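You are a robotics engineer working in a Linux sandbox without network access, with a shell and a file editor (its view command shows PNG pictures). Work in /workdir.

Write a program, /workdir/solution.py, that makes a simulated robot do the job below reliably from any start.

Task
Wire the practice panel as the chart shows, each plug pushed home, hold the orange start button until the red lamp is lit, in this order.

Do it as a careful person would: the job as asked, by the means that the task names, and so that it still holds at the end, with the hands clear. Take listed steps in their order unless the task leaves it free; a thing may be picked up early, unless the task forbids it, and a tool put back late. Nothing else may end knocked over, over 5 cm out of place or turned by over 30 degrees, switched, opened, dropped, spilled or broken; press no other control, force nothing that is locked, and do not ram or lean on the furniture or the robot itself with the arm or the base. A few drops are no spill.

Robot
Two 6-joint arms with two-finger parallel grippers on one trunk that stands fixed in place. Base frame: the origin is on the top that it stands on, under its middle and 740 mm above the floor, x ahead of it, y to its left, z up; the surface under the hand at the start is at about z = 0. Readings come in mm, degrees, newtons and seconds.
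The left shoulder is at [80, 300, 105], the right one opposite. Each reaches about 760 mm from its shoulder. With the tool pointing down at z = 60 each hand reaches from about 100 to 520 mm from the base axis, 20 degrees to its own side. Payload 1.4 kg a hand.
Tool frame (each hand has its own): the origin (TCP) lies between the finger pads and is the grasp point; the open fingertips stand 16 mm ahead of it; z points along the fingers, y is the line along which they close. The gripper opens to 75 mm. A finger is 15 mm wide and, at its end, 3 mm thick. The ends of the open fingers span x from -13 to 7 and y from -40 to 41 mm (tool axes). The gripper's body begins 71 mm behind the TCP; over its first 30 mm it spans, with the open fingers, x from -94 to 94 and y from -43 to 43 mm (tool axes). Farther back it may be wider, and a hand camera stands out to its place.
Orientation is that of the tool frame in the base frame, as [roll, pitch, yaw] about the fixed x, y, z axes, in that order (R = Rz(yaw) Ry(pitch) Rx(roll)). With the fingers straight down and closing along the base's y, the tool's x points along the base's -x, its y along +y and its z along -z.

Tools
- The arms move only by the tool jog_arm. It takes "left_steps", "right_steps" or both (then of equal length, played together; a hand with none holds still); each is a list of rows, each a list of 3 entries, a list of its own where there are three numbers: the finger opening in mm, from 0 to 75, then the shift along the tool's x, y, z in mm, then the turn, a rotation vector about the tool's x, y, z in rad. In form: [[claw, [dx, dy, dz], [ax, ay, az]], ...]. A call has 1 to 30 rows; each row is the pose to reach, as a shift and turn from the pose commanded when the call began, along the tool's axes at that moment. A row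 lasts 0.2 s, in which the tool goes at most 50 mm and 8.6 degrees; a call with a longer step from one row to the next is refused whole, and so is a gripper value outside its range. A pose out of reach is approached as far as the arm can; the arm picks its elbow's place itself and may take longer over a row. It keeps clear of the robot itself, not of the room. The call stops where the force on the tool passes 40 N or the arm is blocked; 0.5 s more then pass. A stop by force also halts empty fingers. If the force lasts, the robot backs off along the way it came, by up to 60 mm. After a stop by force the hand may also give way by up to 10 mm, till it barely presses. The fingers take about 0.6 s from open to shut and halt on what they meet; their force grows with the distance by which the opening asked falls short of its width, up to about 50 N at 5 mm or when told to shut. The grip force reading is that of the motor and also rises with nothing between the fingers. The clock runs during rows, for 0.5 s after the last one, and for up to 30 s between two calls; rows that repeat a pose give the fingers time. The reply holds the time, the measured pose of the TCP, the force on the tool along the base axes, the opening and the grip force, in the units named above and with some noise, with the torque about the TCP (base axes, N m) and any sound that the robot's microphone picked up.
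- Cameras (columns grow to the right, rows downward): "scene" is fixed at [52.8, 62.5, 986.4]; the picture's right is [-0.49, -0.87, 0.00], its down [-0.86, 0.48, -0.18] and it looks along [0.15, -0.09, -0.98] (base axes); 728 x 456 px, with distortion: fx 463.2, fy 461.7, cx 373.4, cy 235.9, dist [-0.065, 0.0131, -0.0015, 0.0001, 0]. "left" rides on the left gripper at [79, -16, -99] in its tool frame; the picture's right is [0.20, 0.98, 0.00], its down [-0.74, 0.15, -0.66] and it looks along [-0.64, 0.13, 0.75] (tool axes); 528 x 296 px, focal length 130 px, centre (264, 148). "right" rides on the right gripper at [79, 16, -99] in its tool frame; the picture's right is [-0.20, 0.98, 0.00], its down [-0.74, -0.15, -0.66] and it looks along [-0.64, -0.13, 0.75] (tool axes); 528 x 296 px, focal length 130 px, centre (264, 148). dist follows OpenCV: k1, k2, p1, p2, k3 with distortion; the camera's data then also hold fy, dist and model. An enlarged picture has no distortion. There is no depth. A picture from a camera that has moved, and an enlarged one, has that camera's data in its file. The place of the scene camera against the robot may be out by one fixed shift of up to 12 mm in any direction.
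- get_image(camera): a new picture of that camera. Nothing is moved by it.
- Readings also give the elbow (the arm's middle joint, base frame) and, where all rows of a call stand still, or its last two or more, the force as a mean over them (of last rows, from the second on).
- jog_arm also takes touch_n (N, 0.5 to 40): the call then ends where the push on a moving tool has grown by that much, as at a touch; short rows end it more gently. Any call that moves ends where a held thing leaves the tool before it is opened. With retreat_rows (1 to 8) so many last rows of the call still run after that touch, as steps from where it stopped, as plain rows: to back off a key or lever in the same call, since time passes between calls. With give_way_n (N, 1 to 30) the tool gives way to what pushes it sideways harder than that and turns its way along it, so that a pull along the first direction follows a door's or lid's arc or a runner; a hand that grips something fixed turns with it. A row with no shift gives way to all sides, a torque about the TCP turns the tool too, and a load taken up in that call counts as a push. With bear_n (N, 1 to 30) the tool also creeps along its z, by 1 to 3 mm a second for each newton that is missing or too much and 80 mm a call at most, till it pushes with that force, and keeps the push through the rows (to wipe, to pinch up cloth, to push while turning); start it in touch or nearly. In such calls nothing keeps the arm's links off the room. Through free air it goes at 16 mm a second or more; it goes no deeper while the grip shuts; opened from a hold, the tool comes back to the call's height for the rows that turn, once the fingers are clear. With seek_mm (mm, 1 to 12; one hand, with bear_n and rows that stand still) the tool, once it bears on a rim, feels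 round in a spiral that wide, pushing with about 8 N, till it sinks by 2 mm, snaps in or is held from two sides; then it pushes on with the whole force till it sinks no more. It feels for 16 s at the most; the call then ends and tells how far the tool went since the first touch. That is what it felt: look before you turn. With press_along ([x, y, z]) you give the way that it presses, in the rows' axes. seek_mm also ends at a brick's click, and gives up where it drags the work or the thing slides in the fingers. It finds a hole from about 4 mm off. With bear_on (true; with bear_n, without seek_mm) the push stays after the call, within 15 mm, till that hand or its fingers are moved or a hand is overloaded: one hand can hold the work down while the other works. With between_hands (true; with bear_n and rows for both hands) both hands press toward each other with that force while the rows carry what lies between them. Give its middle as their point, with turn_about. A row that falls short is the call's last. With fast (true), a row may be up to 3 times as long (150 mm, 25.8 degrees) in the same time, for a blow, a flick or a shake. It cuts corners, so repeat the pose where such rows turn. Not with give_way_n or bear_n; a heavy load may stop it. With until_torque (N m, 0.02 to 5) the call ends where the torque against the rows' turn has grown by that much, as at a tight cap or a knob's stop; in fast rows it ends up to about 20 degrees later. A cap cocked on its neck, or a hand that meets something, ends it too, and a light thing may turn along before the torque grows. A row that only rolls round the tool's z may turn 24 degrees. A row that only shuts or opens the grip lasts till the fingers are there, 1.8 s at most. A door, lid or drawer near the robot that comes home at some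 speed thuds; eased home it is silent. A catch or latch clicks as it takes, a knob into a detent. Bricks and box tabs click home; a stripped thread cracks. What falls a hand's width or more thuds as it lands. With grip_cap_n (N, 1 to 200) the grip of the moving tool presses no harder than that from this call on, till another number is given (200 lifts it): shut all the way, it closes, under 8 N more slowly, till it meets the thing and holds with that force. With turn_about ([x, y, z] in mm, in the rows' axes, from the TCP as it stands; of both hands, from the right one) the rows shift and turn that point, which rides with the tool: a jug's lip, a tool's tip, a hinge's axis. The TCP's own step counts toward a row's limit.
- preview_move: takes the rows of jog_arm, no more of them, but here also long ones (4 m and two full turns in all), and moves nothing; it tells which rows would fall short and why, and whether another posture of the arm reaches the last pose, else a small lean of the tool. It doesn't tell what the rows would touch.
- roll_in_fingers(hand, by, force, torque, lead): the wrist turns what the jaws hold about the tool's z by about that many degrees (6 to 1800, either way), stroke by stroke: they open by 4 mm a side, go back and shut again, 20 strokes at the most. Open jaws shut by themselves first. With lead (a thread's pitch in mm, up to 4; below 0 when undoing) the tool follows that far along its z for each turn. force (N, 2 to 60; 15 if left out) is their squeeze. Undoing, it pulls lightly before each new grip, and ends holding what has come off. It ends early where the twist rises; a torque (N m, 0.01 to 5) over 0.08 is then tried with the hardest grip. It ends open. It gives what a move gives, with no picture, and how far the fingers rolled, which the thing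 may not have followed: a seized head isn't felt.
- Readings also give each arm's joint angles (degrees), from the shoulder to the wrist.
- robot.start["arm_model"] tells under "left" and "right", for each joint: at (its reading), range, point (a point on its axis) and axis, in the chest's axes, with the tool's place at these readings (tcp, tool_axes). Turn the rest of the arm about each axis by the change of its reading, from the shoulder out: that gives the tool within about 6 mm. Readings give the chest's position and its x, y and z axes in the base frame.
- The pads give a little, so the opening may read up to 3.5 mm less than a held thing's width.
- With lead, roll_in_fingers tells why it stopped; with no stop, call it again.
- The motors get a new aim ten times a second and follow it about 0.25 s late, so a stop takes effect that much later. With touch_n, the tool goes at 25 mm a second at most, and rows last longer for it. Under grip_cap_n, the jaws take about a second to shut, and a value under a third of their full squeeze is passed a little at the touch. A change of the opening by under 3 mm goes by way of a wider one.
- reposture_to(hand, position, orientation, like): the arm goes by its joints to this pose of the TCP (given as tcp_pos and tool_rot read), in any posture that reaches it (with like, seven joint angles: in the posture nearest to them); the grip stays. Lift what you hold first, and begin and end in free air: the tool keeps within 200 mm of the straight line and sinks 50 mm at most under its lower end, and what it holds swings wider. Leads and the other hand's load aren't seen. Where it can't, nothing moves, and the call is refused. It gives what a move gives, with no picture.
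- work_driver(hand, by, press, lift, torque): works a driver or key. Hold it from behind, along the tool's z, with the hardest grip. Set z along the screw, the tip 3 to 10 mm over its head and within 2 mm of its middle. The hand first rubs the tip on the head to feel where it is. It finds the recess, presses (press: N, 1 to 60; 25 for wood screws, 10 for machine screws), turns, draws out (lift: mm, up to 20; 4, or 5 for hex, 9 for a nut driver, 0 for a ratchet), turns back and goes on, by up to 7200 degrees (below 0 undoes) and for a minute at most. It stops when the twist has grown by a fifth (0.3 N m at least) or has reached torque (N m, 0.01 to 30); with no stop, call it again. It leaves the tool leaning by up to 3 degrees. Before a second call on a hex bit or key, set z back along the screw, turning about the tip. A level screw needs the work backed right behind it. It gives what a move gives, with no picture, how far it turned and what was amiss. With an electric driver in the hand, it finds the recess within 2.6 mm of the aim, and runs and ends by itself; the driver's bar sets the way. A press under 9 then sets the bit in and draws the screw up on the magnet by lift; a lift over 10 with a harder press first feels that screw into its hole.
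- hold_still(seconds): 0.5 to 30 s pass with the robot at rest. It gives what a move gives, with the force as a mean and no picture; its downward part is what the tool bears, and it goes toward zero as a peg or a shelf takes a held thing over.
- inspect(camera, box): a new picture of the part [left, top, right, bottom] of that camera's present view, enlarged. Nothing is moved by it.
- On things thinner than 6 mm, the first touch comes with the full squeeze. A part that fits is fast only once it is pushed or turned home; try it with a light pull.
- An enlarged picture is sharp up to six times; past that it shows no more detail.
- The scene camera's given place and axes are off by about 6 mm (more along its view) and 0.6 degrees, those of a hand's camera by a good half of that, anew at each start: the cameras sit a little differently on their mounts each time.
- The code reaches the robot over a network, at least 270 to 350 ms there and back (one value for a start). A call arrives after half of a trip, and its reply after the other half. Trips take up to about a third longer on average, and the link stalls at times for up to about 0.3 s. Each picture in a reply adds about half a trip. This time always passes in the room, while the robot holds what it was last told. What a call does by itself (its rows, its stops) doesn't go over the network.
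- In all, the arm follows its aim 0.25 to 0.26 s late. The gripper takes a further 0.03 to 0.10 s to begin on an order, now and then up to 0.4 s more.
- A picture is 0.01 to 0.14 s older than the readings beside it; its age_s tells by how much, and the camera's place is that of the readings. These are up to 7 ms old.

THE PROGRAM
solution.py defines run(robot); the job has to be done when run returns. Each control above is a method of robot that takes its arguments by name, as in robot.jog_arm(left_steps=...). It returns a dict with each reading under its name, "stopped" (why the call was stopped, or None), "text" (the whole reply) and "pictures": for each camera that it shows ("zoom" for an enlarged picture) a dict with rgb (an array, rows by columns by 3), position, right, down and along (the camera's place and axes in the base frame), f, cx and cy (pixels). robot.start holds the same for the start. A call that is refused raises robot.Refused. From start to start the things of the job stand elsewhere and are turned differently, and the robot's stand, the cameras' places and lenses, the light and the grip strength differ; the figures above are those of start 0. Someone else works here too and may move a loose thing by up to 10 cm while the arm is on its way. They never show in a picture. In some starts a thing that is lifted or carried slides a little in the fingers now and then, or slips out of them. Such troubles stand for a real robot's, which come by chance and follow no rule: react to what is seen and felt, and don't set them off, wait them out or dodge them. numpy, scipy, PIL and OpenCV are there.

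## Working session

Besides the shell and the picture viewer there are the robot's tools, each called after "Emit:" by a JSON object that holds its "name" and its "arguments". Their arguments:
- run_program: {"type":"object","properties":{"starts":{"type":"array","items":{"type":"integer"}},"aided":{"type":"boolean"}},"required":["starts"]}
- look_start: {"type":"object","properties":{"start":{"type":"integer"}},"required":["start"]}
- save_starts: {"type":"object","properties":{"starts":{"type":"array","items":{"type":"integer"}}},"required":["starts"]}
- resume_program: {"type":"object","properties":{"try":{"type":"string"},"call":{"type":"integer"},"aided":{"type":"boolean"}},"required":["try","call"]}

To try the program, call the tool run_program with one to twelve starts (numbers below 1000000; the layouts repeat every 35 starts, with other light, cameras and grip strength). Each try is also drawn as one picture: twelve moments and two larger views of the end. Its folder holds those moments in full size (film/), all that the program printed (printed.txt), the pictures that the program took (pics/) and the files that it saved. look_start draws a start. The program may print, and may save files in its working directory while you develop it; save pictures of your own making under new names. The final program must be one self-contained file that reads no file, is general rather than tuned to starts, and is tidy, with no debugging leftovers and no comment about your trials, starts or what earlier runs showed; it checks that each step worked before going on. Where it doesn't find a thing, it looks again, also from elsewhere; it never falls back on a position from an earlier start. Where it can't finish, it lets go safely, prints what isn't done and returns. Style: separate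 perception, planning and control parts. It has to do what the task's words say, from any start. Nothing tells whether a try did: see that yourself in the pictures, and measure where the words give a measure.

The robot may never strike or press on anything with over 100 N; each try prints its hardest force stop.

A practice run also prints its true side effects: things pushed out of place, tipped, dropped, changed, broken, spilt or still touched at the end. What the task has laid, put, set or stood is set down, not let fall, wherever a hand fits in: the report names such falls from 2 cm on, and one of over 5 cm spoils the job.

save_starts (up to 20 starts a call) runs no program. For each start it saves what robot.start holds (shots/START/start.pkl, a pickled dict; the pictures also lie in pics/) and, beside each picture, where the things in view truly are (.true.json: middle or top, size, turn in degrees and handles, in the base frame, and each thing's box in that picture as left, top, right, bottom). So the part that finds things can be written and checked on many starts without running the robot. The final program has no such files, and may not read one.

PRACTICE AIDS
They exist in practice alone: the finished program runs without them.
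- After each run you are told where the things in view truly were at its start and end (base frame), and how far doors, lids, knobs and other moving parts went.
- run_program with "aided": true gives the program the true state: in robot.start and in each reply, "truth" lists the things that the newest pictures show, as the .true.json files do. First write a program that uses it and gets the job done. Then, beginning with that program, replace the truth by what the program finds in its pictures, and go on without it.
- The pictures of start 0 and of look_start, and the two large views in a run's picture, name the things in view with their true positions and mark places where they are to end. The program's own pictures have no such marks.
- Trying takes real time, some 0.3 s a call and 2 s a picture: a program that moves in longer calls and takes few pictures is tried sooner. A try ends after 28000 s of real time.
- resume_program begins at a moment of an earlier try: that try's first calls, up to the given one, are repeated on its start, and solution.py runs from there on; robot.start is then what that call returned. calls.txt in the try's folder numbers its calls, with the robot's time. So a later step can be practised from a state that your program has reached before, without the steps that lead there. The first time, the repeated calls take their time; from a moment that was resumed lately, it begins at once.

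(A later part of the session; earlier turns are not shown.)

```bash
cd /workdir && cat parts/a_geometry.py parts/b_models.py
```

```text
"""Wire the practice panel as its chart shows, then hold START until the RUN lamp is lit.

Every plug is picked from above, turned in the fingers against the panel's edge until it points
nearly along them, steered over its socket by the hand's camera and pushed home.

The parts are: geometry, models of the things and the robot, perception, planning, control, the job.
Lengths are in mm, angles in degrees. All places are in the panel's frame: the origin is on the table
under the panel's middle, x points away from the operator, y to the left and z up.
"""
from contextlib import suppress
from dataclasses import dataclass, field
from functools import partial, reduce
from itertools import product

import cv2
import numpy as np
from scipy.optimize import least_squares
from scipy.sparse.csgraph import dijkstra
from scipy.spatial.transform import Rotation

# ======================================================================================================
# Geometry
# ======================================================================================================

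UP = np.array([0.0, 0.0, 1.0])
IDENTITY = np.eye(4)


def unit(v):
    v = np.asarray(v, float)
    return v / np.maximum(np.linalg.norm(v, axis=-1, keepdims=True), 1e-12)


def length(v):
    return np.linalg.norm(v, axis=-1)


def heading(degrees):
    """Level unit vectors."""
    angle = np.radians(degrees)
    return np.stack([np.cos(angle), np.sin(angle), 0 * angle], -1)


def bearing(v):
    return np.degrees(np.arctan2(v[..., 1], v[..., 0]))


def dipped(azimuth, slope):
    """Unit vectors with a bearing that point below the level by a slope."""
    angle = np.radians(slope)[..., None]
    return np.cos(angle) * heading(azimuth) - np.sin(angle) * UP


def dip(v):
    return np.degrees(np.arctan2(-v[..., 2], length(v[..., :2])))


def angle_between(a, b):
    return np.degrees(np.arccos(np.clip((unit(a) * unit(b)).sum(-1), -1, 1)))


def turn(axis, degrees):
    """Rotation matrices about one axis."""
    cross = np.cross(np.eye(3), unit(axis))
    angle = np.radians(degrees)[..., None, None]
    return np.eye(3) + np.sin(angle) * cross + (1 - np.cos(angle)) * cross @ cross


def rotvec(R):
    return Rotation.from_matrix(R).as_rotvec(degrees=True)


def from_rotvec(v):
    return Rotation.from_rotvec(v, degrees=True).as_matrix()


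def turn_onto(a, b):
    """The least rotation that takes direction a to direction b."""
    return from_rotvec(unit(np.cross(a, b)) * angle_between(a, b))


def pose(R, p):
    T = np.zeros(np.broadcast_shapes(np.shape(R)[:-2], np.shape(p)[:-1]) + (4, 4))
    T[..., :3, :3], T[..., :3, 3], T[..., 3, 3] = R, p, 1
    return T


def frame(z, y, origin):
    """The pose with the given z axis whose y axis is nearest to the given one."""
    z, x = unit(z), unit(np.cross(y, z))
    return pose(np.stack(np.broadcast_arrays(x, np.cross(z, x), z), -1), origin)


def inv(T):
    return np.linalg.inv(T)


def apply(T, points):
    """Points moved by one pose, or by each pose of a stack."""
    points = np.asarray(points, float)
    shift = T[..., :3, 3] if points.ndim == 1 or T.ndim == 2 else T[..., None, :3, 3]
    return points @ np.swapaxes(T[..., :3, :3], -1, -2) + shift


def shifted(T, offset):
    return pose(T[..., :3, :3], T[..., :3, 3] + np.asarray(offset, float))


def nudged(T, change):
    """T turned about its own origin by the rotation vector change[:3] and shifted by change[3:]."""
    return pose(from_rotvec(change[:3]) @ T[:3, :3], T[:3, 3] + change[3:])


def change_between(A, B):
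    """The change for which nudged(A, change) is B."""
    return np.concatenate([rotvec(B[..., :3, :3] @ np.swapaxes(A[..., :3, :3], -1, -2)),
                           B[..., :3, 3] - A[..., :3, 3]], -1)


def placed(R, local, world):
    """The pose with rotation R that brings a point of its own frame to a point of the world."""
    return pose(R, world - R @ local)


def nearest_rotation(columns):
    u, _, vt = np.linalg.svd(np.array(columns, float).T)
    return u @ vt


def grid(*ranges):
    return [values.ravel() for values in np.meshgrid(*ranges)]


def cube(middle, half):
    return middle + half * np.stack(grid([-1, 1], [-1, 1], [-1, 1]), 1)


def disc(middle, radius):
    return middle + radius * heading(np.arange(12) * 30.0)


def segment_distance(points, a, b):
    share = np.clip((points - a) @ (b - a) / ((b - a) @ (b - a)), 0, 1)
    return length(points - a - share[..., None] * (b - a))


def box_distance(points, low, high):
    out = np.maximum(np.asarray(low) - points, points - np.asarray(high))
    return length(np.maximum(out, 0)) + np.minimum(out.max(-1), 0)
# ======================================================================================================
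# Models of the things and the robot
# ======================================================================================================

PANEL_HALF, PANEL_TOP = np.array([85.0, 150.0]), 52.0
SOCKET_TOP, SOCKET_RADIUS, BUTTON_TRAVEL = 54.5, 7.5, 4.0
SOCKETS = {'+24 V': (12, 122), '0 V': (-48, 122), 'FUSE 1': (12, 76), 'FUSE 2': (-48, 76),
           'JOG 13': (-8, 27), 'JOG 14': (-52, 27), 'START 13': (-8, -25), 'START 14': (-52, -25),
           'RUN X1': (-8, -75), 'RUN X2': (-52, -75), 'READY X1': (-8, -122), 'READY X2': (-52, -122)}
# name: x, y, radius, foot, top, colour
FITTINGS = {'FUSE': (48, 76, 8, 52, 62, 'dark'), 'JOG': (48, 27, 13.5, 58, 66, 'orange'),
            'START': (48, -25, 13.5, 58, 66, 'orange'), 'RUN': (48, -75, 14.2, 52, 62, 'red'),
            'READY': (48, -122, 14.2, 52, 62, 'green'), 'SUPPLY': (48, 122, 17, 52, 52, 'cyan')}
ROUND_PARTS = {name: (x, y, SOCKET_RADIUS, PANEL_TOP, SOCKET_TOP, {'+24 V': 'red', '0 V': 'blue'}.get(name, 'dark'))
               for name, (x, y) in SOCKETS.items()} | FITTINGS
LEAD_COLOURS, LEAD_LENGTH = ('red', 'yellow', 'green', 'blue'), 350.0

# The chart leans on a stand and shows the panel enlarged. Its origin is the middle of its lower edge.
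CHART_SCALE, CHART_MIDDLE, CHART_SIZE = 1.26, 156.0, np.array([195.0, 420.0, 268.0])
CHART_SLOPE = np.array([np.cos(np.radians(61.5)), 0, np.sin(np.radians(61.5))])
CHART_NORMAL = np.cross([0, 1, 0], -CHART_SLOPE)

# Boxes (low corner, high corner): the panel, its sockets, its buttons, and the neighbouring work place.
FIXED_BOXES = [([-85, -150, 0], [85, 150, PANEL_TOP]), ([-60, -130, 0], [20, 130, SOCKET_TOP]),
               ([34, -137, 0], [62, 85, 66]), ([215, 450, 0], [500, 950, 330])]
WORK_ZONE = ([-345, -560], [290, 560])
CHART_ZONE, BACK_WALL = ([150, -340, 0], [450, 340, 280]), 405.0

# A plug's origin is where the pin leaves the body; z runs along the pin and y stands on a flat of the body.
PIN_LENGTH, BODY_LENGTH, PLUG_RADIUS, BOOT_END = 18.0, 34.0, 6.0, 42.0
PIN_TIP, PLUG_MIDDLE = np.array([0, 0, PIN_LENGTH]), np.array([0, 0, -15.0])

# Where a plug picked off the table lies between the pads (tool frame), and how far behind its origin.
PINCH, HOLD_BACK, FINGER_TIP = np.array([-1.0, 0, 10.5]), 23.0, 16.0
FINGER_MARK, SHUT_TIPS = np.array([4.2, 1.5, 15.3]), np.array([2.0, 0, FINGER_TIP])
HELD_GAPS = (9.5, 14.0)


def top_of(name):
    x, y, _, _, top, _ = ROUND_PARTS[name]
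    return np.array([x, y, top], float)


def on_chart(x, y):
    return (CHART_MIDDLE + CHART_SCALE * x) * CHART_SLOPE + [0, CHART_SCALE * y, 0]


def seated_plug(socket):
    return frame(-UP, [0, 1, 0], top_of(socket))


def held_plug(angle, hold_back=HOLD_BACK, sunk=0.0):
    """A plug in the tool's frame, turned by an angle from the fingers toward the camera and sunk away from it."""
    R = turn([0, 1, 0], np.float64(angle))
    return pose(R, PINCH + np.asarray(hold_back)[..., None] * R[..., 2] - np.asarray(sunk)[..., None] * R[..., 0])


def grip_angle(held):
    return np.degrees(np.arctan2(held[0, 2], held[2, 2]))


def grip_place(held):
    """The hold_back and sunk of a held plug."""
    sunk, _, along = apply(inv(held), PINCH)
    return -along, sunk


def lathe(profile, sides):
    """Corners of a many-sided solid of revolution from (z, radius across the flats) pairs."""
    ring = heading((np.arange(sides) + 0.5) * 360 / sides) / np.cos(np.pi / sides)
    return np.concatenate([radius * ring + z * UP for z, radius in profile])


PLUG_PARTS = {'body': lathe([(0, 6), (-31, 6), (-BODY_LENGTH, 4.7)], 8),
              'boot': lathe([(-BODY_LENGTH, 3.7), (-BOOT_END, 2.5)], 12),
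              'pin': lathe([(0, 2), (15.5, 2), (PIN_LENGTH, 0.8)], 12)}


class Kinematics:
    """Closed-form kinematics of one arm in the robot's frame, from the robot's description of its joints.

    The joints are swing, shoulder, elbow, wrist pitch, wrist yaw and roll."""

    USED = [0, 1, 3, 4, 5, 6]

    def __init__(self, description, chest):
        self.at, self.limits, points, axes = (np.array(description[key], float)[self.USED]
                                              for key in ('at', 'range', 'point', 'axis'))
        self.points, self.axes = points + chest, unit(axes)
        self.home = pose(nearest_rotation(description['tool_axes']), np.array(description['tcp']) + chest)
        self.foot = self.points[0] * [1, 1, 0]
        wrist = self.points[5] + self.axes[5] * ((self.points[4] - self.points[5]) @ self.axes[5])
        self.wrist_in_tool = apply(inv(self.home), wrist)
        chain = (np.array([*self.points[1:4], wrist]) - self.foot) @ np.array([heading(bearing(wrist - self.foot)), UP]).T
        self.shoulder = chain[0]
        self.upper, self.fore, self.neck = length(np.diff(chain, axis=0))
        self.signs = np.sign([self.axes[0, 2], 1, 1, 1, self.axes[4] @ -self.home[:3, 0], self.axes[5] @ self.home[:3, 2]])
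        self.zero = np.zeros(6)
        self.zero = self.at - self.solve(self.home)[0]

    def links(self, q):
        """How the joint angles (..., 6) move each link from where the description has it."""
        T, moves = IDENTITY, []
        for point, axis, change in zip(self.points, self.axes, np.moveaxis(q - self.at, -1, 0)):
            T = T @ placed(turn(axis, change), point, point)
            moves.append(T)
        return moves

    def forward(self, q):
        return self.links(q)[-1] @ self.home

    def skeleton(self, q):
        """The shoulder, the elbow, the forearm's end and the wrist."""
        moves = self.links(q)
        return np.stack([apply(moves[0], self.points[1]), apply(moves[1], self.points[2]), apply(moves[2], self.points[3]),
                         apply(moves[5] @ self.home, self.wrist_in_tool)], -2)

    def solve(self, T):
        """Joint angles for tool poses (..., 4, 4), and how far they keep from the arm's limits."""
        wrist = apply(T, self.wrist_in_tool) - self.foot
        ahead = heading(bearing(wrist))
        x, y, z = (T[..., :3, k] for k in range(3))
        x_left, y_left, z_left = ((axis * np.cross(UP, ahead)).sum(-1) for axis in (x, y, z))
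        pitch = np.arctan2((z * ahead).sum(-1), z[..., 2]) % (2 * np.pi)
        out = length(wrist[..., :2]) - self.neck * np.sin(pitch) - self.shoulder[0]
        up = wrist[..., 2] - self.neck * np.cos(pitch) - self.shoulder[1]
        span = np.hypot(out, up)

        def corner(a, b, c):
            return np.arccos(np.clip((a * a + b * b - c * c) / (2 * a * b), -1, 1))
        shoulder = np.arctan2(out, up) - corner(self.upper, span, self.fore)
        elbow = np.pi - corner(self.upper, self.fore, span)
        angles = [np.radians(bearing(wrist)), shoulder, elbow, pitch - shoulder - elbow,
                  np.arcsin(np.clip(z_left, -1, 1)), np.arctan2(x_left, y_left)]
        q = np.degrees(np.stack(angles, -1)) * self.signs + self.zero
        return q, np.minimum(self.margin(q), self.upper + self.fore - 3 - span)

    def margin(self, q):
        return np.minimum(q - self.limits[:, 0], self.limits[:, 1] - q).min(-1)


class ArmModel:
    """Where a hand and its camera truly are for given joint readings.

    It learns the joints' offsets and the foot's pose from sightings of the panel. What is left over at the
    latest sighting is kept as a fix for the moves close by."""

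    SPREAD = np.r_[3, 3, 3, 3, 3, 3, 1, 1, 1, 15, 15, 3]
    SCATTER = np.r_[0.4, 0.4, 0.4, 1.5, 1.5, 1.5]

    def __init__(self, kinematics, robot_pose, seat):
        self.kinematics, self.seat = kinematics, seat
        self.drawn_foot = robot_pose @ pose(np.eye(3), kinematics.foot)
        self.errors, self.fix, self.sightings = np.zeros(12), IDENTITY, []

    @property
    def base(self):
        return self.fix @ nudged(self.drawn_foot, self.errors[6:]) @ pose(np.eye(3), -self.kinematics.foot)

    @property
    def foot(self):
        return apply(self.base, self.kinematics.foot)

    @property
    def doubt(self):
        """By how many degrees and millimetres the camera's pose may be out."""
        return [(4.0, 20.0), (1.9, 10.0), (1.4, 7.0), (1.0, 5.0)][min(len(self.sightings), 3)]

    def tool(self, q):
        return self.base @ self.kinematics.forward(q + self.errors[:6])

    def skeleton(self, q):
        return apply(self.base, self.kinematics.skeleton(q + self.errors[:6]))

    def solve(self, T):
        true, margin = self.kinematics.solve(inv(self.base) @ T)
        q = true - self.errors[:6]
        return q, np.minimum(margin + 2, self.kinematics.margin(q))

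    def learn(self, q, camera):
        self.sightings = [(p, c) for p, c in self.sightings if np.abs(p - q).max() > 8] + [(q, camera)]
        joints, cameras = map(np.array, zip(*self.sightings))
        self.fix, tools = IDENTITY, cameras @ inv(self.seat)

        def misfit(errors):
            self.errors = errors
            return np.r_[(change_between(self.tool(joints), tools) / self.SCATTER).ravel(), errors / self.SPREAD]
        self.errors = least_squares(misfit, self.errors, loss='soft_l1', f_scale=2, x_scale=self.SPREAD, max_nfev=12).x
        self.fix = tools[-1] @ inv(self.tool(q))
```

```bash
cd /workdir && cat parts/c_pictures.py parts/d_panel.py
```

```text
# ======================================================================================================
# Perception: pictures, spots, edges and the fingers
# ======================================================================================================

CIRCLE = heading(np.arange(16) * 22.5)[:, :2]


def camera_pose(picture):
    return pose(nearest_rotation([picture[key] for key in ('right', 'down', 'along')]), picture['position'])


class View:
    """A picture as a pinhole camera. Its pose (axes: right, down, along) is in doubt by (degrees, mm)."""

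    def __init__(self, picture, camera, doubt):
        self.rgb = np.ascontiguousarray(picture['rgb'], np.uint8)
        self.f = float(picture['f'])
        self.centre = np.array([picture['cx'], picture['cy']], float) - 0.5
        self.size = np.array(self.rgb.shape[1::-1])
        self.pose, self.doubt = camera, np.repeat(doubt, 3)
        if 'dist' in picture:
            bent, straight = (np.array([[self.f, 0, self.centre[0]], [0, fy, self.centre[1]], [0, 0, 1]])
                              for fy in (picture['fy'], self.f))
            self.rgb = cv2.undistort(self.rgb, bent, np.array(picture['dist']), None, straight)

    @property
    def eye(self):
        return self.pose[:3, 3]

    def project(self, points, camera=None):
        camera = self.pose if camera is None else camera
        p = (np.asarray(points, float) - camera[:3, 3]) @ camera[:3, :3]
        return self.f * p[..., :2] / np.maximum(p[..., 2:], 1e-3) + self.centre

    def rays(self, pixels):
        xy = (np.asarray(pixels, float) - self.centre) / self.f
        return unit(np.concatenate([xy, np.ones_like(xy[..., :1])], -1)) @ self.pose[:3, :3].T

    def on_level(self, pixels, z):
        rays = self.rays(pixels)
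        return self.eye + rays * ((z - self.eye[2]) / np.minimum(rays[..., 2], -1e-3))[..., None]

    def scale_at(self, point):
        """Pixels to the millimetre."""
        return self.f / max((point - self.eye) @ self.pose[:3, 2], 20)

    def shows(self, pixels, border=1):
        return ((pixels >= border) & (pixels <= self.size - 1 - border)).all(-1)

    def sample(self, pixels, image=None):
        image = self.rgb if image is None else image
        flat = np.clip(np.asarray(pixels, np.float32).reshape(-1, 2), -9, 9999)
        grid = np.resize(flat, (len(flat) // 1024 + 1, 1024, 2))
        values = cv2.remap(image, grid, None, cv2.INTER_LINEAR, borderMode=cv2.BORDER_REPLICATE)
        return values.reshape(-1, *image.shape[2:])[:len(flat)].reshape(np.shape(pixels)[:-1] + image.shape[2:])

    def mask(self, points):
        """The pixels that the convex hull of the points covers."""
        covered = np.zeros(self.rgb.shape[:2], np.uint8)
        pairs = (points[:, None] + np.linspace(0, 1, 9)[:, None, None, None] * (points - points[:, None])).reshape(-1, 3)
        pairs = pairs[(pairs - self.eye) @ self.pose[:3, 2] > 10]
        if len(pairs):
            cv2.fillConvexPoly(covered, cv2.convexHull(np.clip(self.project(pairs), -2e4, 2e4).astype(np.int32)), 1)
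        return covered > 0


def colour_name(rgb, white):
    r, g, b = np.asarray(rgb, float) / np.maximum(white, 1)
    top, low = max(r, g, b), min(r, g, b)
    if top - low < 0.14 or top - low < 0.3 * top:
        return 'dark' if top < 0.75 else 'white'
    hue = np.degrees(np.arctan2(np.sqrt(3) * (g - b), 2 * r - g - b)) % 360
    names = [(13, 'red'), (37, 'orange'), (75, 'yellow'), (175, 'green'), (207, 'cyan'), (290, 'blue'), (361, 'red')]
    return next(name for limit, name in names if hue < limit)


@dataclass
class Spots:
    pixels: np.ndarray
    radii: np.ndarray
    colours: np.ndarray


def find_spots(view):
    """Compact dark or coloured spots on a white ground."""
    grey = view.rgb.min(2)
    found = []
    for level in range(36, 215, 16):
        for contour in cv2.findContours((grey < level).astype(np.uint8), cv2.RETR_LIST, cv2.CHAIN_APPROX_NONE)[0]:
            if not 6 <= len(contour) <= 900 or cv2.contourArea(contour, True) > 0:
                continue
            x, y, w, h = cv2.boundingRect(contour)
            if x == 0 or y == 0 or x + w >= view.size[0] or y + h >= view.size[1] or min(w, h) < 2:
                continue
            m = cv2.moments(cv2.drawContours(np.zeros((h, w), np.uint8), [contour - [x, y]], 0, 1, -1), True)
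            spread = np.array([[m['mu20'], m['mu11']], [m['mu11'], m['mu02']]]) / m['m00'] + np.eye(2) / 12
            values, axes = np.linalg.eigh(spread)
            radii = 2 * np.sqrt(values)
            if m['m00'] < 0.9 * np.pi * radii.prod() or radii[1] > 6 * radii[0]:
                continue
            middle = np.array([x + m['m10'] / m['m00'], y + m['m01'] / m['m00']])
            outside = view.sample(middle + (CIRCLE * (1.3 * radii + 1.5)) @ axes.T).astype(float)
            inside = np.median(view.sample(middle + (CIRCLE * 0.62 * radii) @ axes.T), 0)
            white = np.median(outside[np.argsort(outside.min(1))[len(CIRCLE) // 3:]], 0)
            if white.min() >= 0.78 * white.max() and inside.min() <= 0.72 * white.min():
                off_level = abs(level - (inside.min() + white.min()) / 2)
                found.append((off_level, middle, np.sqrt(radii.prod()), colour_name(inside, white)))
    spots = [(np.full(2, -999.0), 1.0, 'none')]
    for _, middle, radius, name in sorted(found, key=lambda spot: spot[0]):
        if all(np.hypot(*(middle - other)) > 0.7 * min(radius, r) + 0.5 or max(radius, r) > 1.8 * min(radius, r)
               for other, r, _ in spots):
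            spots.append((middle, radius, name))
    return Spots(*map(np.array, zip(*spots)))


def profiles(view, image, pixels, normals, steps):
    along = np.stack([-normals[:, 1], normals[:, 0]], 1)
    lines = pixels[:, None] + steps[:, None] * normals[:, None]
    return sum(view.sample(lines + k * along[:, None], image) for k in (-0.7, 0, 0.7)) / 3


def steepest(rise, offsets):
    """The offset of each row's peak, near ones preferred, and its height (0 where there is none)."""
    best = (rise[:, 1:-1] * (1 - 0.4 * (offsets[1:-1] / offsets[-1]) ** 2)).argmax(1) + 1
    before, peak, after = (rise[np.arange(len(best)), best + k] for k in (-1, 0, 1))
    fraction = np.clip(0.5 * (after - before) / np.maximum(2 * peak - before - after, 1e-6), -1, 1)
    return offsets[best] + 0.5 * fraction, peak * ((peak >= before) & (peak >= after))


def find_edges(view, image, pixels, normals, reach):
    """Where the image rises most steeply along each normal within reach pixels, and by how much."""
    steps = np.arange(-reach - 1.5, reach + 1.75, 0.5)
    profile = profiles(view, image, pixels, normals, steps)
    offsets, heights = steepest(profile[:, 4:] - profile[:, :-4], steps[2:-2])
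    return pixels + offsets[:, None] * normals, heights * view.shows(pixels, 2)


def centre_edges(view, pixels, normals):
    """Edges moved to where the colour changes fastest, which does not favour the darker side."""
    steps = np.arange(-3, 3.25, 0.5)
    profile = profiles(view, view.rgb.astype(np.float32), pixels, normals, steps)
    mix = (profile * unit(profile[:, -1] - profile[:, 0])[:, None]).sum(-1)
    offsets, heights = steepest(mix[:, 4:] - mix[:, :-4], steps[2:-2])
    return pixels + (offsets * (heights > 0))[:, None] * normals


def find_fingertip(view, tip):
    """The pixel of a dark fingertip that is near the given point; None where it does not stand out."""
    end, root, beside = view.project([tip, tip + [0, np.sign(tip[1]), -10], tip + [0, 1, 0]])
    along = unit(end - root)
    steps = np.arange(-16, 10, 0.1)[:, None, None] * along + np.arange(-12, 12, 0.1)[:, None] * [along[1], -along[0]]
    pixels = end + length(beside - end) * steps
    patch = view.sample(pixels).max(2)
    dark, light = np.percentile(patch[:30], 8), np.median(patch)
    count, labels = cv2.connectedComponents((patch < (dark + light) / 2).astype(np.uint8))
    finger = labels == 1 + np.bincount(labels[0], minlength=count + 1)[1:].argmax()
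    widths = finger.sum(1) / 10
    last = np.flatnonzero(np.r_[9, widths[1:]] > 1.2)[-1]
    if light < 1.5 * dark + 10 or not 60 < last < len(widths) - 5 or not 2 < widths[last - 25] < 9:
        return None
    return pixels[last - 20:last][finger[last - 20:last]].mean(0)


def find_camera_seat(view, gap):
    """The camera's true pose from the open fingers, for a view posed in the tool's frame; or None."""
    tips = np.array([FINGER_MARK + [0, gap / 2, 0]] * 2) * [[1, 1, 1], [1, -1, 1]]
    pixels = [find_fingertip(view, tip) for tip in tips]
    if any(pixel is None for pixel in pixels):
        return None
    result = least_squares(lambda shift: (view.project(tips, shifted(view.pose, shift)) - pixels).ravel(), np.zeros(3))
    return shifted(view.pose, result.x) if length(result.fun) < 0.8 * view.scale_at(tips[0]) else None
# ======================================================================================================
# Perception: the panel and the chart
# ======================================================================================================


class Board:
    """A flat pattern of spots: their places in its own frame, radii and colours, and its face's normal."""

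    def __init__(self, points, radii, colours, normal):
        self.points, self.radii = np.array(points, float), np.array(radii, float)
        self.colours, self.normal = np.array(colours), normal

    def match(self, view, spots, place, camera, slack):
        """Parts and spots that agree in colour, size and place (slack in mm at the board), and a score."""
        points = apply(place, self.points)
        local = apply(inv(camera), points)
        seen = unit(np.c_[(spots.pixels - view.centre) / view.f, np.ones(len(spots.radii))])
        miss = length(unit(local)[:, None] - seen) * length(local)[:, None]
        slant = np.abs(unit(points - camera[:3, 3]) @ (place[:3, :3] @ self.normal))
        radii = self.radii * view.f / length(local) * np.sqrt((slant + 0.15) / np.maximum(unit(local)[:, 2], 0.1) ** 3)
        ratio = (spots.radii + 0.5) / (radii[:, None] + 0.5)
        miss[(self.colours[:, None] != spots.colours) | (ratio < 0.62) | (ratio > 1.45)] = np.inf
        nearest = miss.argmin(1)
        parts = np.flatnonzero((miss.min(1) < slack) & (miss.argmin(0)[nearest] == np.arange(len(points))))
        return parts, nearest[parts], float(np.sum(1 - 0.6 * miss[parts, nearest[parts]] / slack))

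    def fit_camera(self, view, spots, place, camera, doubt):
        """The camera pose that explains the spots best, near the view's own; and its score."""
        change = change_between(view.pose, camera)
        for slack in (15, 9):
            parts, hits, _ = self.match(view, spots, place, nudged(view.pose, change), slack)
            points, noise = apply(place, self.points[parts]), 0.3 + 0.04 * spots.radii[hits, None]

            def misfit(c):
                return np.r_[((view.project(points, nudged(view.pose, c)) - spots.pixels[hits]) / noise).ravel(), c / doubt]
            change = least_squares(misfit, change, loss='soft_l1', x_scale=doubt, max_nfev=25).x
        camera = nudged(view.pose, change)
        return camera, self.match(view, spots, place, camera, 6)[2]

    def search(self, view, spots, doubt):
        """Where the board stands on the table: its place, the camera pose that goes with it, and a score."""
        options = [(i, view.on_level(spots.pixels[j], self.points[i, 2]) * [1, 1, 0])
                   for i, j in zip(*np.nonzero(self.colours[:, None] == spots.colours)) if self.colours[i] != 'dark']
        places = []
        for n, (i, p) in enumerate(options):
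            for k, q in options[:n]:
                a, b = self.points[[i, k]] * [1, 1, 0]
                if length(b - a) > 40 and 0.82 < length(q - p) / length(b - a) < 1.2:
                    places.append(placed(turn(UP, bearing(q - p) - bearing(b - a)), (a + b) / 2, (p + q) / 2))
        places.sort(key=lambda place: -self.match(view, spots, place, view.pose, 15)[2])
        results = [(place, *self.fit_camera(view, spots, place, view.pose, doubt)) for place in places[:4]]
        return max(results, key=lambda result: result[2], default=(None, None, 0))

    def locate_camera(self, view, spots):
        """The camera's true pose from the board at the origin, and a score."""
        distances = length(self.points - view.eye)
        drawn, seen = unit(self.points - view.eye), view.rays(spots.pixels)
        near = length(drawn[:, None] - seen) < (10 + view.doubt[3]) / distances[:, None] + 2.5 * np.radians(view.doubt[0])
        cameras = [nudged(view.pose, np.r_[np.degrees(np.cross(seen[j], drawn[i])), 0, 0, 0])
                   for i, j in zip(*np.nonzero(near & (self.colours[:, None] == spots.colours)))]
        cameras.sort(key=lambda camera: -self.match(view, spots, IDENTITY, camera, 15)[2])
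        results = [self.fit_camera(view, spots, IDENTITY, camera, view.doubt) for camera in cameras[:3]]
        return max(results, key=lambda result: result[1], default=(view.pose, 0))


PANEL = Board([(x, y, (foot + top) / 2) for x, y, _, foot, top, _ in ROUND_PARTS.values()],
              [part[2] for part in ROUND_PARTS.values()], [part[5] for part in ROUND_PARTS.values()], UP)
CHART = Board([on_chart(*part[:2]) for part in ROUND_PARTS.values()],
              [CHART_SCALE * part[2] for part in ROUND_PARTS.values()],
              [part[5] for part in ROUND_PARTS.values()], CHART_NORMAL)


def round_outline(name, eye):
    """The silhouette of a round part: points, outward directions, and which of them face the eye."""
    x, y, radius, foot, top, _ = ROUND_PARTS[name]
    out = heading(np.arange(28) * 360 / 28)
    near = out[:, :2] @ (eye[:2] - [x, y]) > radius
    return [x, y, 0] + radius * out + np.where(near, foot, top)[:, None] * UP, out, near


def square_outline(middle, half, count):
    out = np.repeat(heading(np.arange(4) * 90.0), count, 0)
    along = np.tile(np.linspace(-0.85, 0.85, count), 4)[:, None] * np.cross(UP, out)
    return middle + (out + along) * np.r_[half, 0], out


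def panel_outline(eye):
    """Points on the panel's level edges, and the directions in which they get lighter."""
    pieces = [round_outline(name, eye)[:2] for name in SOCKETS]
    for name in ('FUSE', 'RUN', 'READY'):
        points, out, near = round_outline(name, eye)
        pieces.append((points[near], out[near]))
    pieces.append(square_outline(top_of('SUPPLY'), [15, 15], 6))
    points, out = square_outline(PANEL_TOP * UP, PANEL_HALF, 16)
    return tuple(map(np.concatenate, zip(*pieces, (points, -out))))


def refine_on_panel(view, camera):
    """Sharpen a camera pose on the panel's edges. Gives the pose and how many edges agree with it."""
    image = np.log(view.rgb.min(2).astype(np.float32) + 20)
    change, agreeing = change_between(view.pose, camera), 0
    for reach in (2.5, 1.0):
        points, out = panel_outline(camera[:3, 3])
        seen = view.shows(view.project(points, camera), 3) & ((points - camera[:3, 3]) @ camera[:3, 2] > 15)
        if seen.sum() < 20:
            return camera, 0
        points, out = points[seen], out[seen]
        pixels = view.project(points, camera)
        normals = unit(view.project(points + 0.05 * np.cross(UP, out), camera) - pixels) @ [[0, -1], [1, 0]]
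        normals *= np.sign(((view.project(points + 0.05 * out, camera) - pixels) * normals).sum(1))[:, None]
        scale = view.f / np.median(length(points - camera[:3, 3]))
        edges, heights = find_edges(view, image, pixels, normals, np.ceil(1 + reach * scale))
        points, normals, edges = (a[heights > 0.15] for a in (points, normals, edges))
        if len(points) < 20:
            return camera, 0
        edges = centre_edges(view, edges, normals)

        def misfit(c):
            miss = ((view.project(points, nudged(view.pose, c)) - edges) * normals).sum(1)
            return np.r_[miss / (0.25 + 0.08 * scale), c / view.doubt]
        result = least_squares(misfit, change, loss='cauchy', x_scale=view.doubt, max_nfev=20)
        change, agreeing = result.x, int((np.abs(result.fun[:-6]) < 2).sum())
        camera = nudged(view.pose, change)
    return camera, agreeing


def find_panel(view):
    """The panel's place in the frame of the view's pose, or None."""
    place, _, score = PANEL.search(view, find_spots(view), view.doubt)
    return place if score >= 9 else None


def locate_on_panel(view):
    """Correct the view's pose by the panel in it. Tells whether enough of the panel was seen."""
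    camera, score = PANEL.locate_camera(view, find_spots(view))
    known = bool(view.doubt[0] < 2)
    starts = [camera] * (score >= (2 if known else 5)) + [view.pose] * (known and score < 5)
    camera, agreeing = max((refine_on_panel(view, start) for start in starts), key=lambda r: r[1], default=(None, 0))
    if agreeing < 50 or (np.abs(change_between(view.pose, camera)) > 4 * view.doubt).any():
        return False
    view.pose = camera
    return True


def read_chart(view):
    """The chart's place and its wiring {colour: two sockets}; either is None where it was not made out."""
    place, camera, score = CHART.search(view, find_spots(view), np.repeat([3.0, 15.0], 3))
    if score < 5.5:
        return None, None
    ends = {}
    for name, (x, y) in SOCKETS.items():
        disc, paper = (view.project(apply(place, [on_chart(*xy) for xy in [x, y] + radius * CIRCLE]), camera)
                       for radius in (4.5, 12))
        around = view.sample(paper).astype(float)
        white = np.median(around[np.argsort(around.min(1))[len(CIRCLE) // 2:]], 0)
        readable = view.shows(disc).all() and white.min() > 0.75 * white.max()
        ends.setdefault(colour_name(np.median(view.sample(disc), 0), white) if readable else 'unseen', []).append(name)
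    ends.pop('dark', None)
    whole = sorted(ends) == sorted(LEAD_COLOURS) and all(len(pair) == 2 for pair in ends.values())
    sheet = view.pose @ inv(camera) @ place
    middle = apply(sheet, on_chart(0, 0)) * [1, 1, 0]
    return placed(turn(UP, bearing(sheet[:3, 1]) - 90), on_chart(0, 0) * [1, 1, 0], middle), ends if whole else None


def lamp_glow(view):
    """How bright the RUN lamp is against the panel around it, in red, green and blue."""
    lens = top_of('RUN') + np.concatenate([radius * heading(np.arange(12) * 30.0) for radius in (3, 6, 9)])
    around = top_of('RUN') * [1, 1, 0] + PANEL_TOP * UP + 21 * heading(np.arange(24) * 15.0)
    return np.median(view.sample(view.project(lens)), 0) / np.percentile(view.sample(view.project(around)), 70, axis=0)


def is_lit(glow, unlit):
    """A lit lamp outshines the panel, so that it looks much brighter red, or white."""
    return glow[0] > 1.4 * unlit[0] or (glow[0] > unlit[0] and (glow[1:] > unlit[1:] + 0.35).all())
```

```bash
cd /workdir && cat parts/e_plugs.py
```

```text
# ======================================================================================================
# Perception: plugs
# ======================================================================================================


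def tint(view, colour):
    """How much each pixel looks like a lead's colour, or like the brass of a pin: about 0 to 1."""
    r, g, b = np.moveaxis(view.rgb.astype(np.float32), 2, 0)
    top = np.maximum(np.maximum(r, g), b) + 20
    if colour == 'red':
        return np.clip((r - np.maximum(g, b) - 0.8 * np.abs(g - b)) / top / 0.55, 0, 1)
    if colour == 'yellow':
        return np.clip((np.minimum(r, g) - b - np.maximum(np.abs(r - g) - 0.15 * top, 0)) / top / 0.55, 0, 1)
    if colour == 'green':
        return np.clip(((g - r) / top - 0.15) / 0.4, 0, 1) * np.clip((g - b) / top / 0.12, 0, 1)
    if colour == 'blue':
        return np.clip((b - np.maximum(r, g)) / top / 0.4, 0, 1)
    return np.clip((r - b) / top / 0.4 + 0.3, 0, 1.5)


def stencil(along, across):
    return np.array([(z, w) for z in along for w in across], float)


# Points (along the plug, across it) on the parts of a plug and beside them.
STENCILS = {'body': stencil((-3, -9, -15, -21, -27), (-4, 0, 4)), 'boot': stencil((-37, -41), (0,)),
            'beside': stencil((-3, -11, -19, -27), (-9.5, 9.5)), 'neck': stencil((-41,), (-6, 6)),
            'front': stencil((5,), (-4.5, 4.5)), 'rim': stencil((2.5,), (-4, 4)), 'pin': stencil((8, 13), (0,)),
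            'cable': stencil((-47, -52, -57), (-6, -4, -2, 0, 2, 4, 6)),
            'beyond': stencil((24, 28, 32), (-6, -4, -2, 0, 2, 4, 6))}


class Witness:
    """A view tinted for one lead. visible(points) tells which points nothing known hides from it."""

    def __init__(self, view, colour, visible=lambda points: True):
        self.view, self.visible = view, visible
        self.lead, self.brass = tint(view, colour), tint(view, 'brass')

    def under(self, plugs, name, image):
        """The image under a stencil for a stack of plug poses."""
        origins, axes, points = plugs[:, None, :3, 3], plugs[:, None, :3, 2], STENCILS[name]
        across = unit(np.cross(axes, origins - self.view.eye))
        return self.view.sample(self.view.project(origins + points[:, :1] * axes + points[:, 1:] * across), image)

    def likeness(self, plugs):
        """How well each pose explains a whole plug: up to about 1."""
        body, beside, front, neck, boot, pin = (self.under(plugs, name, self.lead).mean(1)
                                                for name in ('body', 'beside', 'front', 'neck', 'boot', 'pin'))
        cable, beyond = (self.under(plugs, name, self.lead).reshape(len(plugs), 3, -1).max(2).mean(1)
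                         for name in ('cable', 'beyond'))
        return 0.7 * (body - 0.7 * beside - 0.25 * front - 0.2 * neck) + body * (0.15 * (boot - pin + cable) - 0.1 * beyond)

    def front_likeness(self, plugs):
        """How well each pose explains the front of a plug and its pin."""
        body, beside, front, rim = (self.under(plugs, name, self.lead)[:, :count].mean(1)
                                    for name, count in (('body', 6), ('beside', 4), ('front', 2), ('rim', 2)))
        pin = self.under(plugs, 'pin', self.brass).mean(1) - self.under(plugs, 'front', self.brass).mean(1)
        return body - 0.7 * beside - 0.4 * (front + rim) + 0.5 * pin

    def fill(self, points):
        """How much of the picture close around each point has the lead's colour."""
        right, down = self.view.pose[:3, :2].T
        pixels = self.view.project(points[:, None] + 3.5 * (CIRCLE[::2, :1] * right + CIRCLE[::2, 1:] * down))
        return (self.view.sample(pixels, self.lead) * self.view.shows(pixels)).mean(1)


def plug_outline(view, plug):
    """Points on the plug's silhouette (in its own frame), their pixels, outward normals and parts."""
    hulls = {}
    for name, corners in PLUG_PARTS.items():
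        pixels = view.project(apply(plug, corners)).astype(np.float32)
        order = cv2.convexHull(pixels, returnPoints=False)[:, 0]
        hulls[name] = corners[order], pixels[order]
    found = []
    for name, (corners, pixels) in hulls.items():
        others = [hull[1] for other, hull in hulls.items() if other != name]
        for a, b, p, q in zip(corners, np.roll(corners, -1, 0), pixels, np.roll(pixels, -1, 0)):
            normal = unit([q[1] - p[1], p[0] - q[0]])
            count = int(length(b - a) / 1.5 + 0.6) * (length(q - p) > 0.3)
            for share in (np.arange(count) + 0.5) / max(count, 1):
                pixel = p + share * (q - p)
                if all(cv2.pointPolygonTest(hull, tuple(map(float, pixel + normal)), True) < -1 for hull in others):
                    found.append((a + share * (b - a), normal, name))
    return tuple(map(np.array, zip(*found)))


class Trace:
    """The edges that a picture has within reach mm of a plug's outline."""

    def __init__(self, witness, plug, reach):
        view, scale = witness.view, witness.view.scale_at(plug[:3, 3])
        points, normals, names = plug_outline(view, plug)
        pixels = view.project(apply(plug, points))
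        seen = view.shows(pixels, 3) & witness.visible(apply(plug, points))
        edges, heights, on_pin = pixels.copy(), np.zeros(len(pixels)), names == 'pin'
        for part, image in ((seen & ~on_pin, witness.lead), (seen & on_pin, witness.brass)):
            if part.any():
                edges[part], heights[part] = find_edges(view, -image, pixels[part], normals[part], np.ceil(1 + reach * scale))
        good = heights > np.where(on_pin, 0.06, 0.12)
        if (good & on_pin).any():
            edges[good & on_pin] = centre_edges(view, edges[good & on_pin], normals[good & on_pin])
        self.view, self.noise = view, 0.35 + 0.1 * scale * reach
        self.counts = np.maximum([(seen & ~on_pin).sum(), (seen & on_pin).sum()], 8)
        self.points, self.normals, self.edges, self.on_pin = points[good], normals[good], edges[good], on_pin[good]

    def misses(self, plug, swell):
        """By how many standard deviations each edge is off. Blur may make the body swell a little."""
        across = ((self.view.project(apply(plug, self.points)) - self.edges) * self.normals).sum(1)
        return (across + swell * ~self.on_pin) / self.noise

    def shares(self, plug, swell):
        near = np.abs(self.misses(plug, swell)) < 2
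        return np.array([(near & ~self.on_pin).sum(), (near & self.on_pin).sum()]) / self.counts


@dataclass
class Sighting:
    """A plug's pose, and the least shares of its body's and its pin's outline that the pictures bear out."""
    pose: np.ndarray
    body: float = 0.0
    pin: float = 0.0
    likeness: float = 0.0

    @property
    def middle(self):
        return apply(self.pose, PLUG_MIDDLE)

    @property
    def worth(self):
        return self.body + self.likeness

    @property
    def front_worth(self):
        return self.body + 0.5 * self.pin


def fit_plug(witnesses, plug, doubts):
    """Sharpen a plug's pose on its outline. doubts(pose) gives what speaks against a pose, in standard deviations."""
    swells = np.zeros(len(witnesses))
    for reach in (3.0, 1.5, 0.8):
        traces, start = [Trace(witness, plug, reach) for witness in witnesses], plug
        if min(len(trace.points) for trace in traces) < 10:
            return Sighting(plug)

        def moved(c):
            return start @ pose(from_rotvec([c[0], c[1], 0]), c[2:5])

        def misfit(c):
            guess = moved(c)
            miss = np.concatenate([trace.misses(guess, swell) for trace, swell in zip(traces, c[5:])])
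            return np.r_[0.6 * np.sign(miss) * np.sqrt(np.log1p(miss ** 2)), doubts(guess), c[5:] / 0.3]
        change = least_squares(misfit, np.r_[np.zeros(5), swells], max_nfev=15).x
        plug, swells = moved(change), change[5:]
    shares = np.min([trace.shares(plug, swell) for trace, swell in zip(traces, swells)], 0)
    return Sighting(plug, *shares, np.mean([witness.likeness(plug[None])[0] for witness in witnesses]))


def likely_plugs(witnesses, middles, axes):
    """For each middle the direction in which it looks most like a plug, where it does at all."""
    options = []
    for part in np.array_split(middles, 1 + len(middles) * len(axes) // 6000) if len(middles) else []:
        plugs = frame(axes, UP, part[:, None] - PLUG_MIDDLE[2] * axes)
        scores = np.mean([witness.likeness(plugs.reshape(-1, 4, 4)) for witness in witnesses], 0).reshape(len(part), -1)
        options += [Sighting(row[score.argmax()], likeness=score.max()) for row, score in zip(plugs, scores) if score.max() > 0.4]
    return options


def distinct(view, sightings, apart):
    """The five surest sightings that lie apart in a picture."""
    kept = []
    for sighting in sorted(sightings, key=lambda s: -s.worth):
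        if len(kept) < 5 and all(length(view.project(sighting.middle) - view.project(other.middle))
                                 > apart * view.scale_at(other.middle) for other in kept):
            kept.append(sighting)
    return kept


def unlikely_pixels(view, room):
    """Where the picture shows things that have a lead's colour but are no loose plug."""
    hulls = [apply(seated_plug(socket), PLUG_PARTS['body'] * [1.3, 1.3, 1]) for socket in room.seated]
    hulls += [disc(top_of(name), ROUND_PARTS[name][2]) for name in ('JOG', 'START', 'RUN', 'READY')]
    if room.chart is not None:
        hulls.append(apply(room.chart, [up * CHART_SLOPE + [0, y, 0] for up in (15, 310) for y in (-210, 210)]))
    return reduce(np.logical_or, map(view.mask, hulls))


def find_lying_plugs(view, colour, ignored, expected=None):
    """Plugs that lie flat on the table or the panel, or as high and as steep as an expected one; the surest first."""
    witness, options = Witness(view, colour), []
    rows, columns = np.nonzero((witness.lead > 0.45) & ~ignored)
    pixels = np.stack([columns, rows], 1)[::1 + len(rows) // 20000]
    stances = [(PLUG_RADIUS, 0.0), (PANEL_TOP + PLUG_RADIUS, 0.0)]
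    if expected is not None:
        stances.append((apply(expected, PLUG_MIDDLE)[2], np.clip(dip(expected[:3, 2]), -85, 85)))
    for kind, (level, slope) in enumerate(stances):
        middles = np.unique(np.round(view.on_level(pixels, level) / [2.5, 2.5, 1]), axis=0) * [2.5, 2.5, 1]
        outside = box_distance(middles[:, :2], -PANEL_HALF, PANEL_HALF)
        middles = middles[(outside > 0, outside < 0, outside < 150)[kind] & (box_distance(middles[:, :2], *WORK_ZONE) < 0)]
        fill = witness.fill(middles)
        options += likely_plugs([witness], middles[np.argsort(-fill)[:min((fill > 0.5).sum(), 1500)]],
                                dipped(np.r_[0:360:10.0], slope))

    def fit(start):
        return fit_plug([witness], start.pose, lambda plug: [(apply(plug, PLUG_MIDDLE)[2] - start.middle[2]) / 2.5,
                                                             (dip(plug[:3, 2]) - dip(start.pose[:3, 2])) / 3])
    sure = 1.33 if expected is None else 1.15
    return [sighting for sighting in distinct(view, map(fit, distinct(view, options, 11)), 9) if sighting.worth > sure]


def find_plugs_in_space(views, colour, room, around):
    """Loose plugs in any attitude near a point, by two views of them; the surest first."""
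    witnesses = [Witness(view, colour) for view in views]
    middles = np.stack(grid(*(np.r_[-120:121:3.0] + value for value in around[:2]), np.r_[6:125:3.0]), 1)
    for witness in witnesses:
        middles = middles[witness.view.sample(witness.view.project(middles), witness.lead) > 0.45]
    middles = middles[room.solid_distance(middles) > 3]
    fill = np.min([witness.fill(middles) for witness in witnesses], 0)
    axes = dipped(*grid(np.r_[0:360:15.0], [-35.0, -15, 0, 15, 35, 55, 70, 85]))
    options = likely_plugs(witnesses, middles[np.argsort(-fill)[:min((fill > 0.5).sum(), 500)]], axes)
    fits = (fit_plug(witnesses, option.pose, lambda plug: []) for option in distinct(views[0], options, 6))
    return [sighting for sighting in distinct(views[0], fits, 12) if sighting.worth > 1.05]


def clear_of_fingers(eye, held, points):
    """Which points of a held plug an eye sees in front of the pads, where it is well lit (tool frame)."""
    clear = (points - PINCH) @ held[:3, 2] > 3
    for y in np.sign(eye[1]) * np.array([PLUG_RADIUS, PLUG_RADIUS + 3]):
        share = (y - eye[1]) / (points[:, 1] - eye[1])
        x, _, z = (eye + share[:, None] * (points - eye)).T
        clear &= ~((share < 1.08) & (x < 9) & (z < FINGER_TIP + 2))
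    return clear


def find_held_plug(views, colour, before):
    """The plug between the fingers, for views posed in the tool's frame; or None.

    The pads keep it in the hand's middle plane. A view from the side shows all the rest. The hand's own camera
    sees that plane nearly edge-on, so with it alone the earlier grip angle is trusted unless another fits much better."""
    witnesses = [Witness(view, colour) for view in views]
    angle, sunk = grip_angle(before), grip_place(before)[1]
    sideways = any(abs(unit(view.eye - PINCH)[1]) > 0.3 for view in views)
    plane = 0.5 if len(views) > 1 else 0.1

    def fit(start, spread):
        def doubts(held):
            return [(grip_place(held)[1] - sunk) / (10 if sideways else 2.5), (grip_angle(held) - grip_angle(start)) / spread,
                    (held[1, 3] - before[1, 3]) / plane, np.degrees(held[1, 2] - before[1, 2]) / (0.3 + 2 * plane)]
        for witness in witnesses:
            witness.visible = partial(clear_of_fingers, witness.view.eye, start)
        return fit_plug(witnesses, start, doubts)

    def likeliest(angles, sinkings):
        starts = held_plug(*grid(angles, np.r_[5:38:1.5], sinkings))
        return starts[sum(witness.front_likeness(starts) for witness in witnesses).argmax()]

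    best = fit(before, 20 if sideways else 0.7)
    if sideways and best.front_worth < 1.1:
        others = [fit(likeliest(angle + np.r_[-span:span + 1:span / 6], np.r_[-8:13:2.0]), 20) for span in (12, 42)]
        best = max(best, *others, key=lambda s: s.front_worth)
    if not sideways and best.front_worth < 1.0:
        best = max(best, fit(likeliest([angle], [sunk]), 0.7), key=lambda s: s.front_worth)
    if not sideways and best.front_worth < 0.8:
        turned = max((fit(likeliest([other], [sunk]), 6) for other in (5, 25, 45, 65, 85)), key=lambda s: s.front_worth)
        best = turned if turned.front_worth > max(best.front_worth + 0.3, 1.05) else best
    return best if best.front_worth > 0.6 else None


def find_standing_plug(view, colour, socket):
    """How far a plug stands out of a socket beyond home; None if none is seen in it."""
    lowest = SOCKET_TOP + (5 if ROUND_PARTS[socket][5] == colour else -3)
    witness, home = Witness(view, colour, lambda points: points[:, 2] > lowest), seated_plug(socket)

    def doubts(plug):
        return [*((plug[:2, 3] - home[:2, 3]) / 0.4), *(np.degrees(plug[:2, 2]) / 2)]
    best = max((fit_plug([witness], shifted(home, rise * UP), doubts) for rise in (0, 5, 10)), key=lambda s: s.worth)
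    return best.pose[2, 3] - SOCKET_TOP if best.worth > 0.8 else None
```

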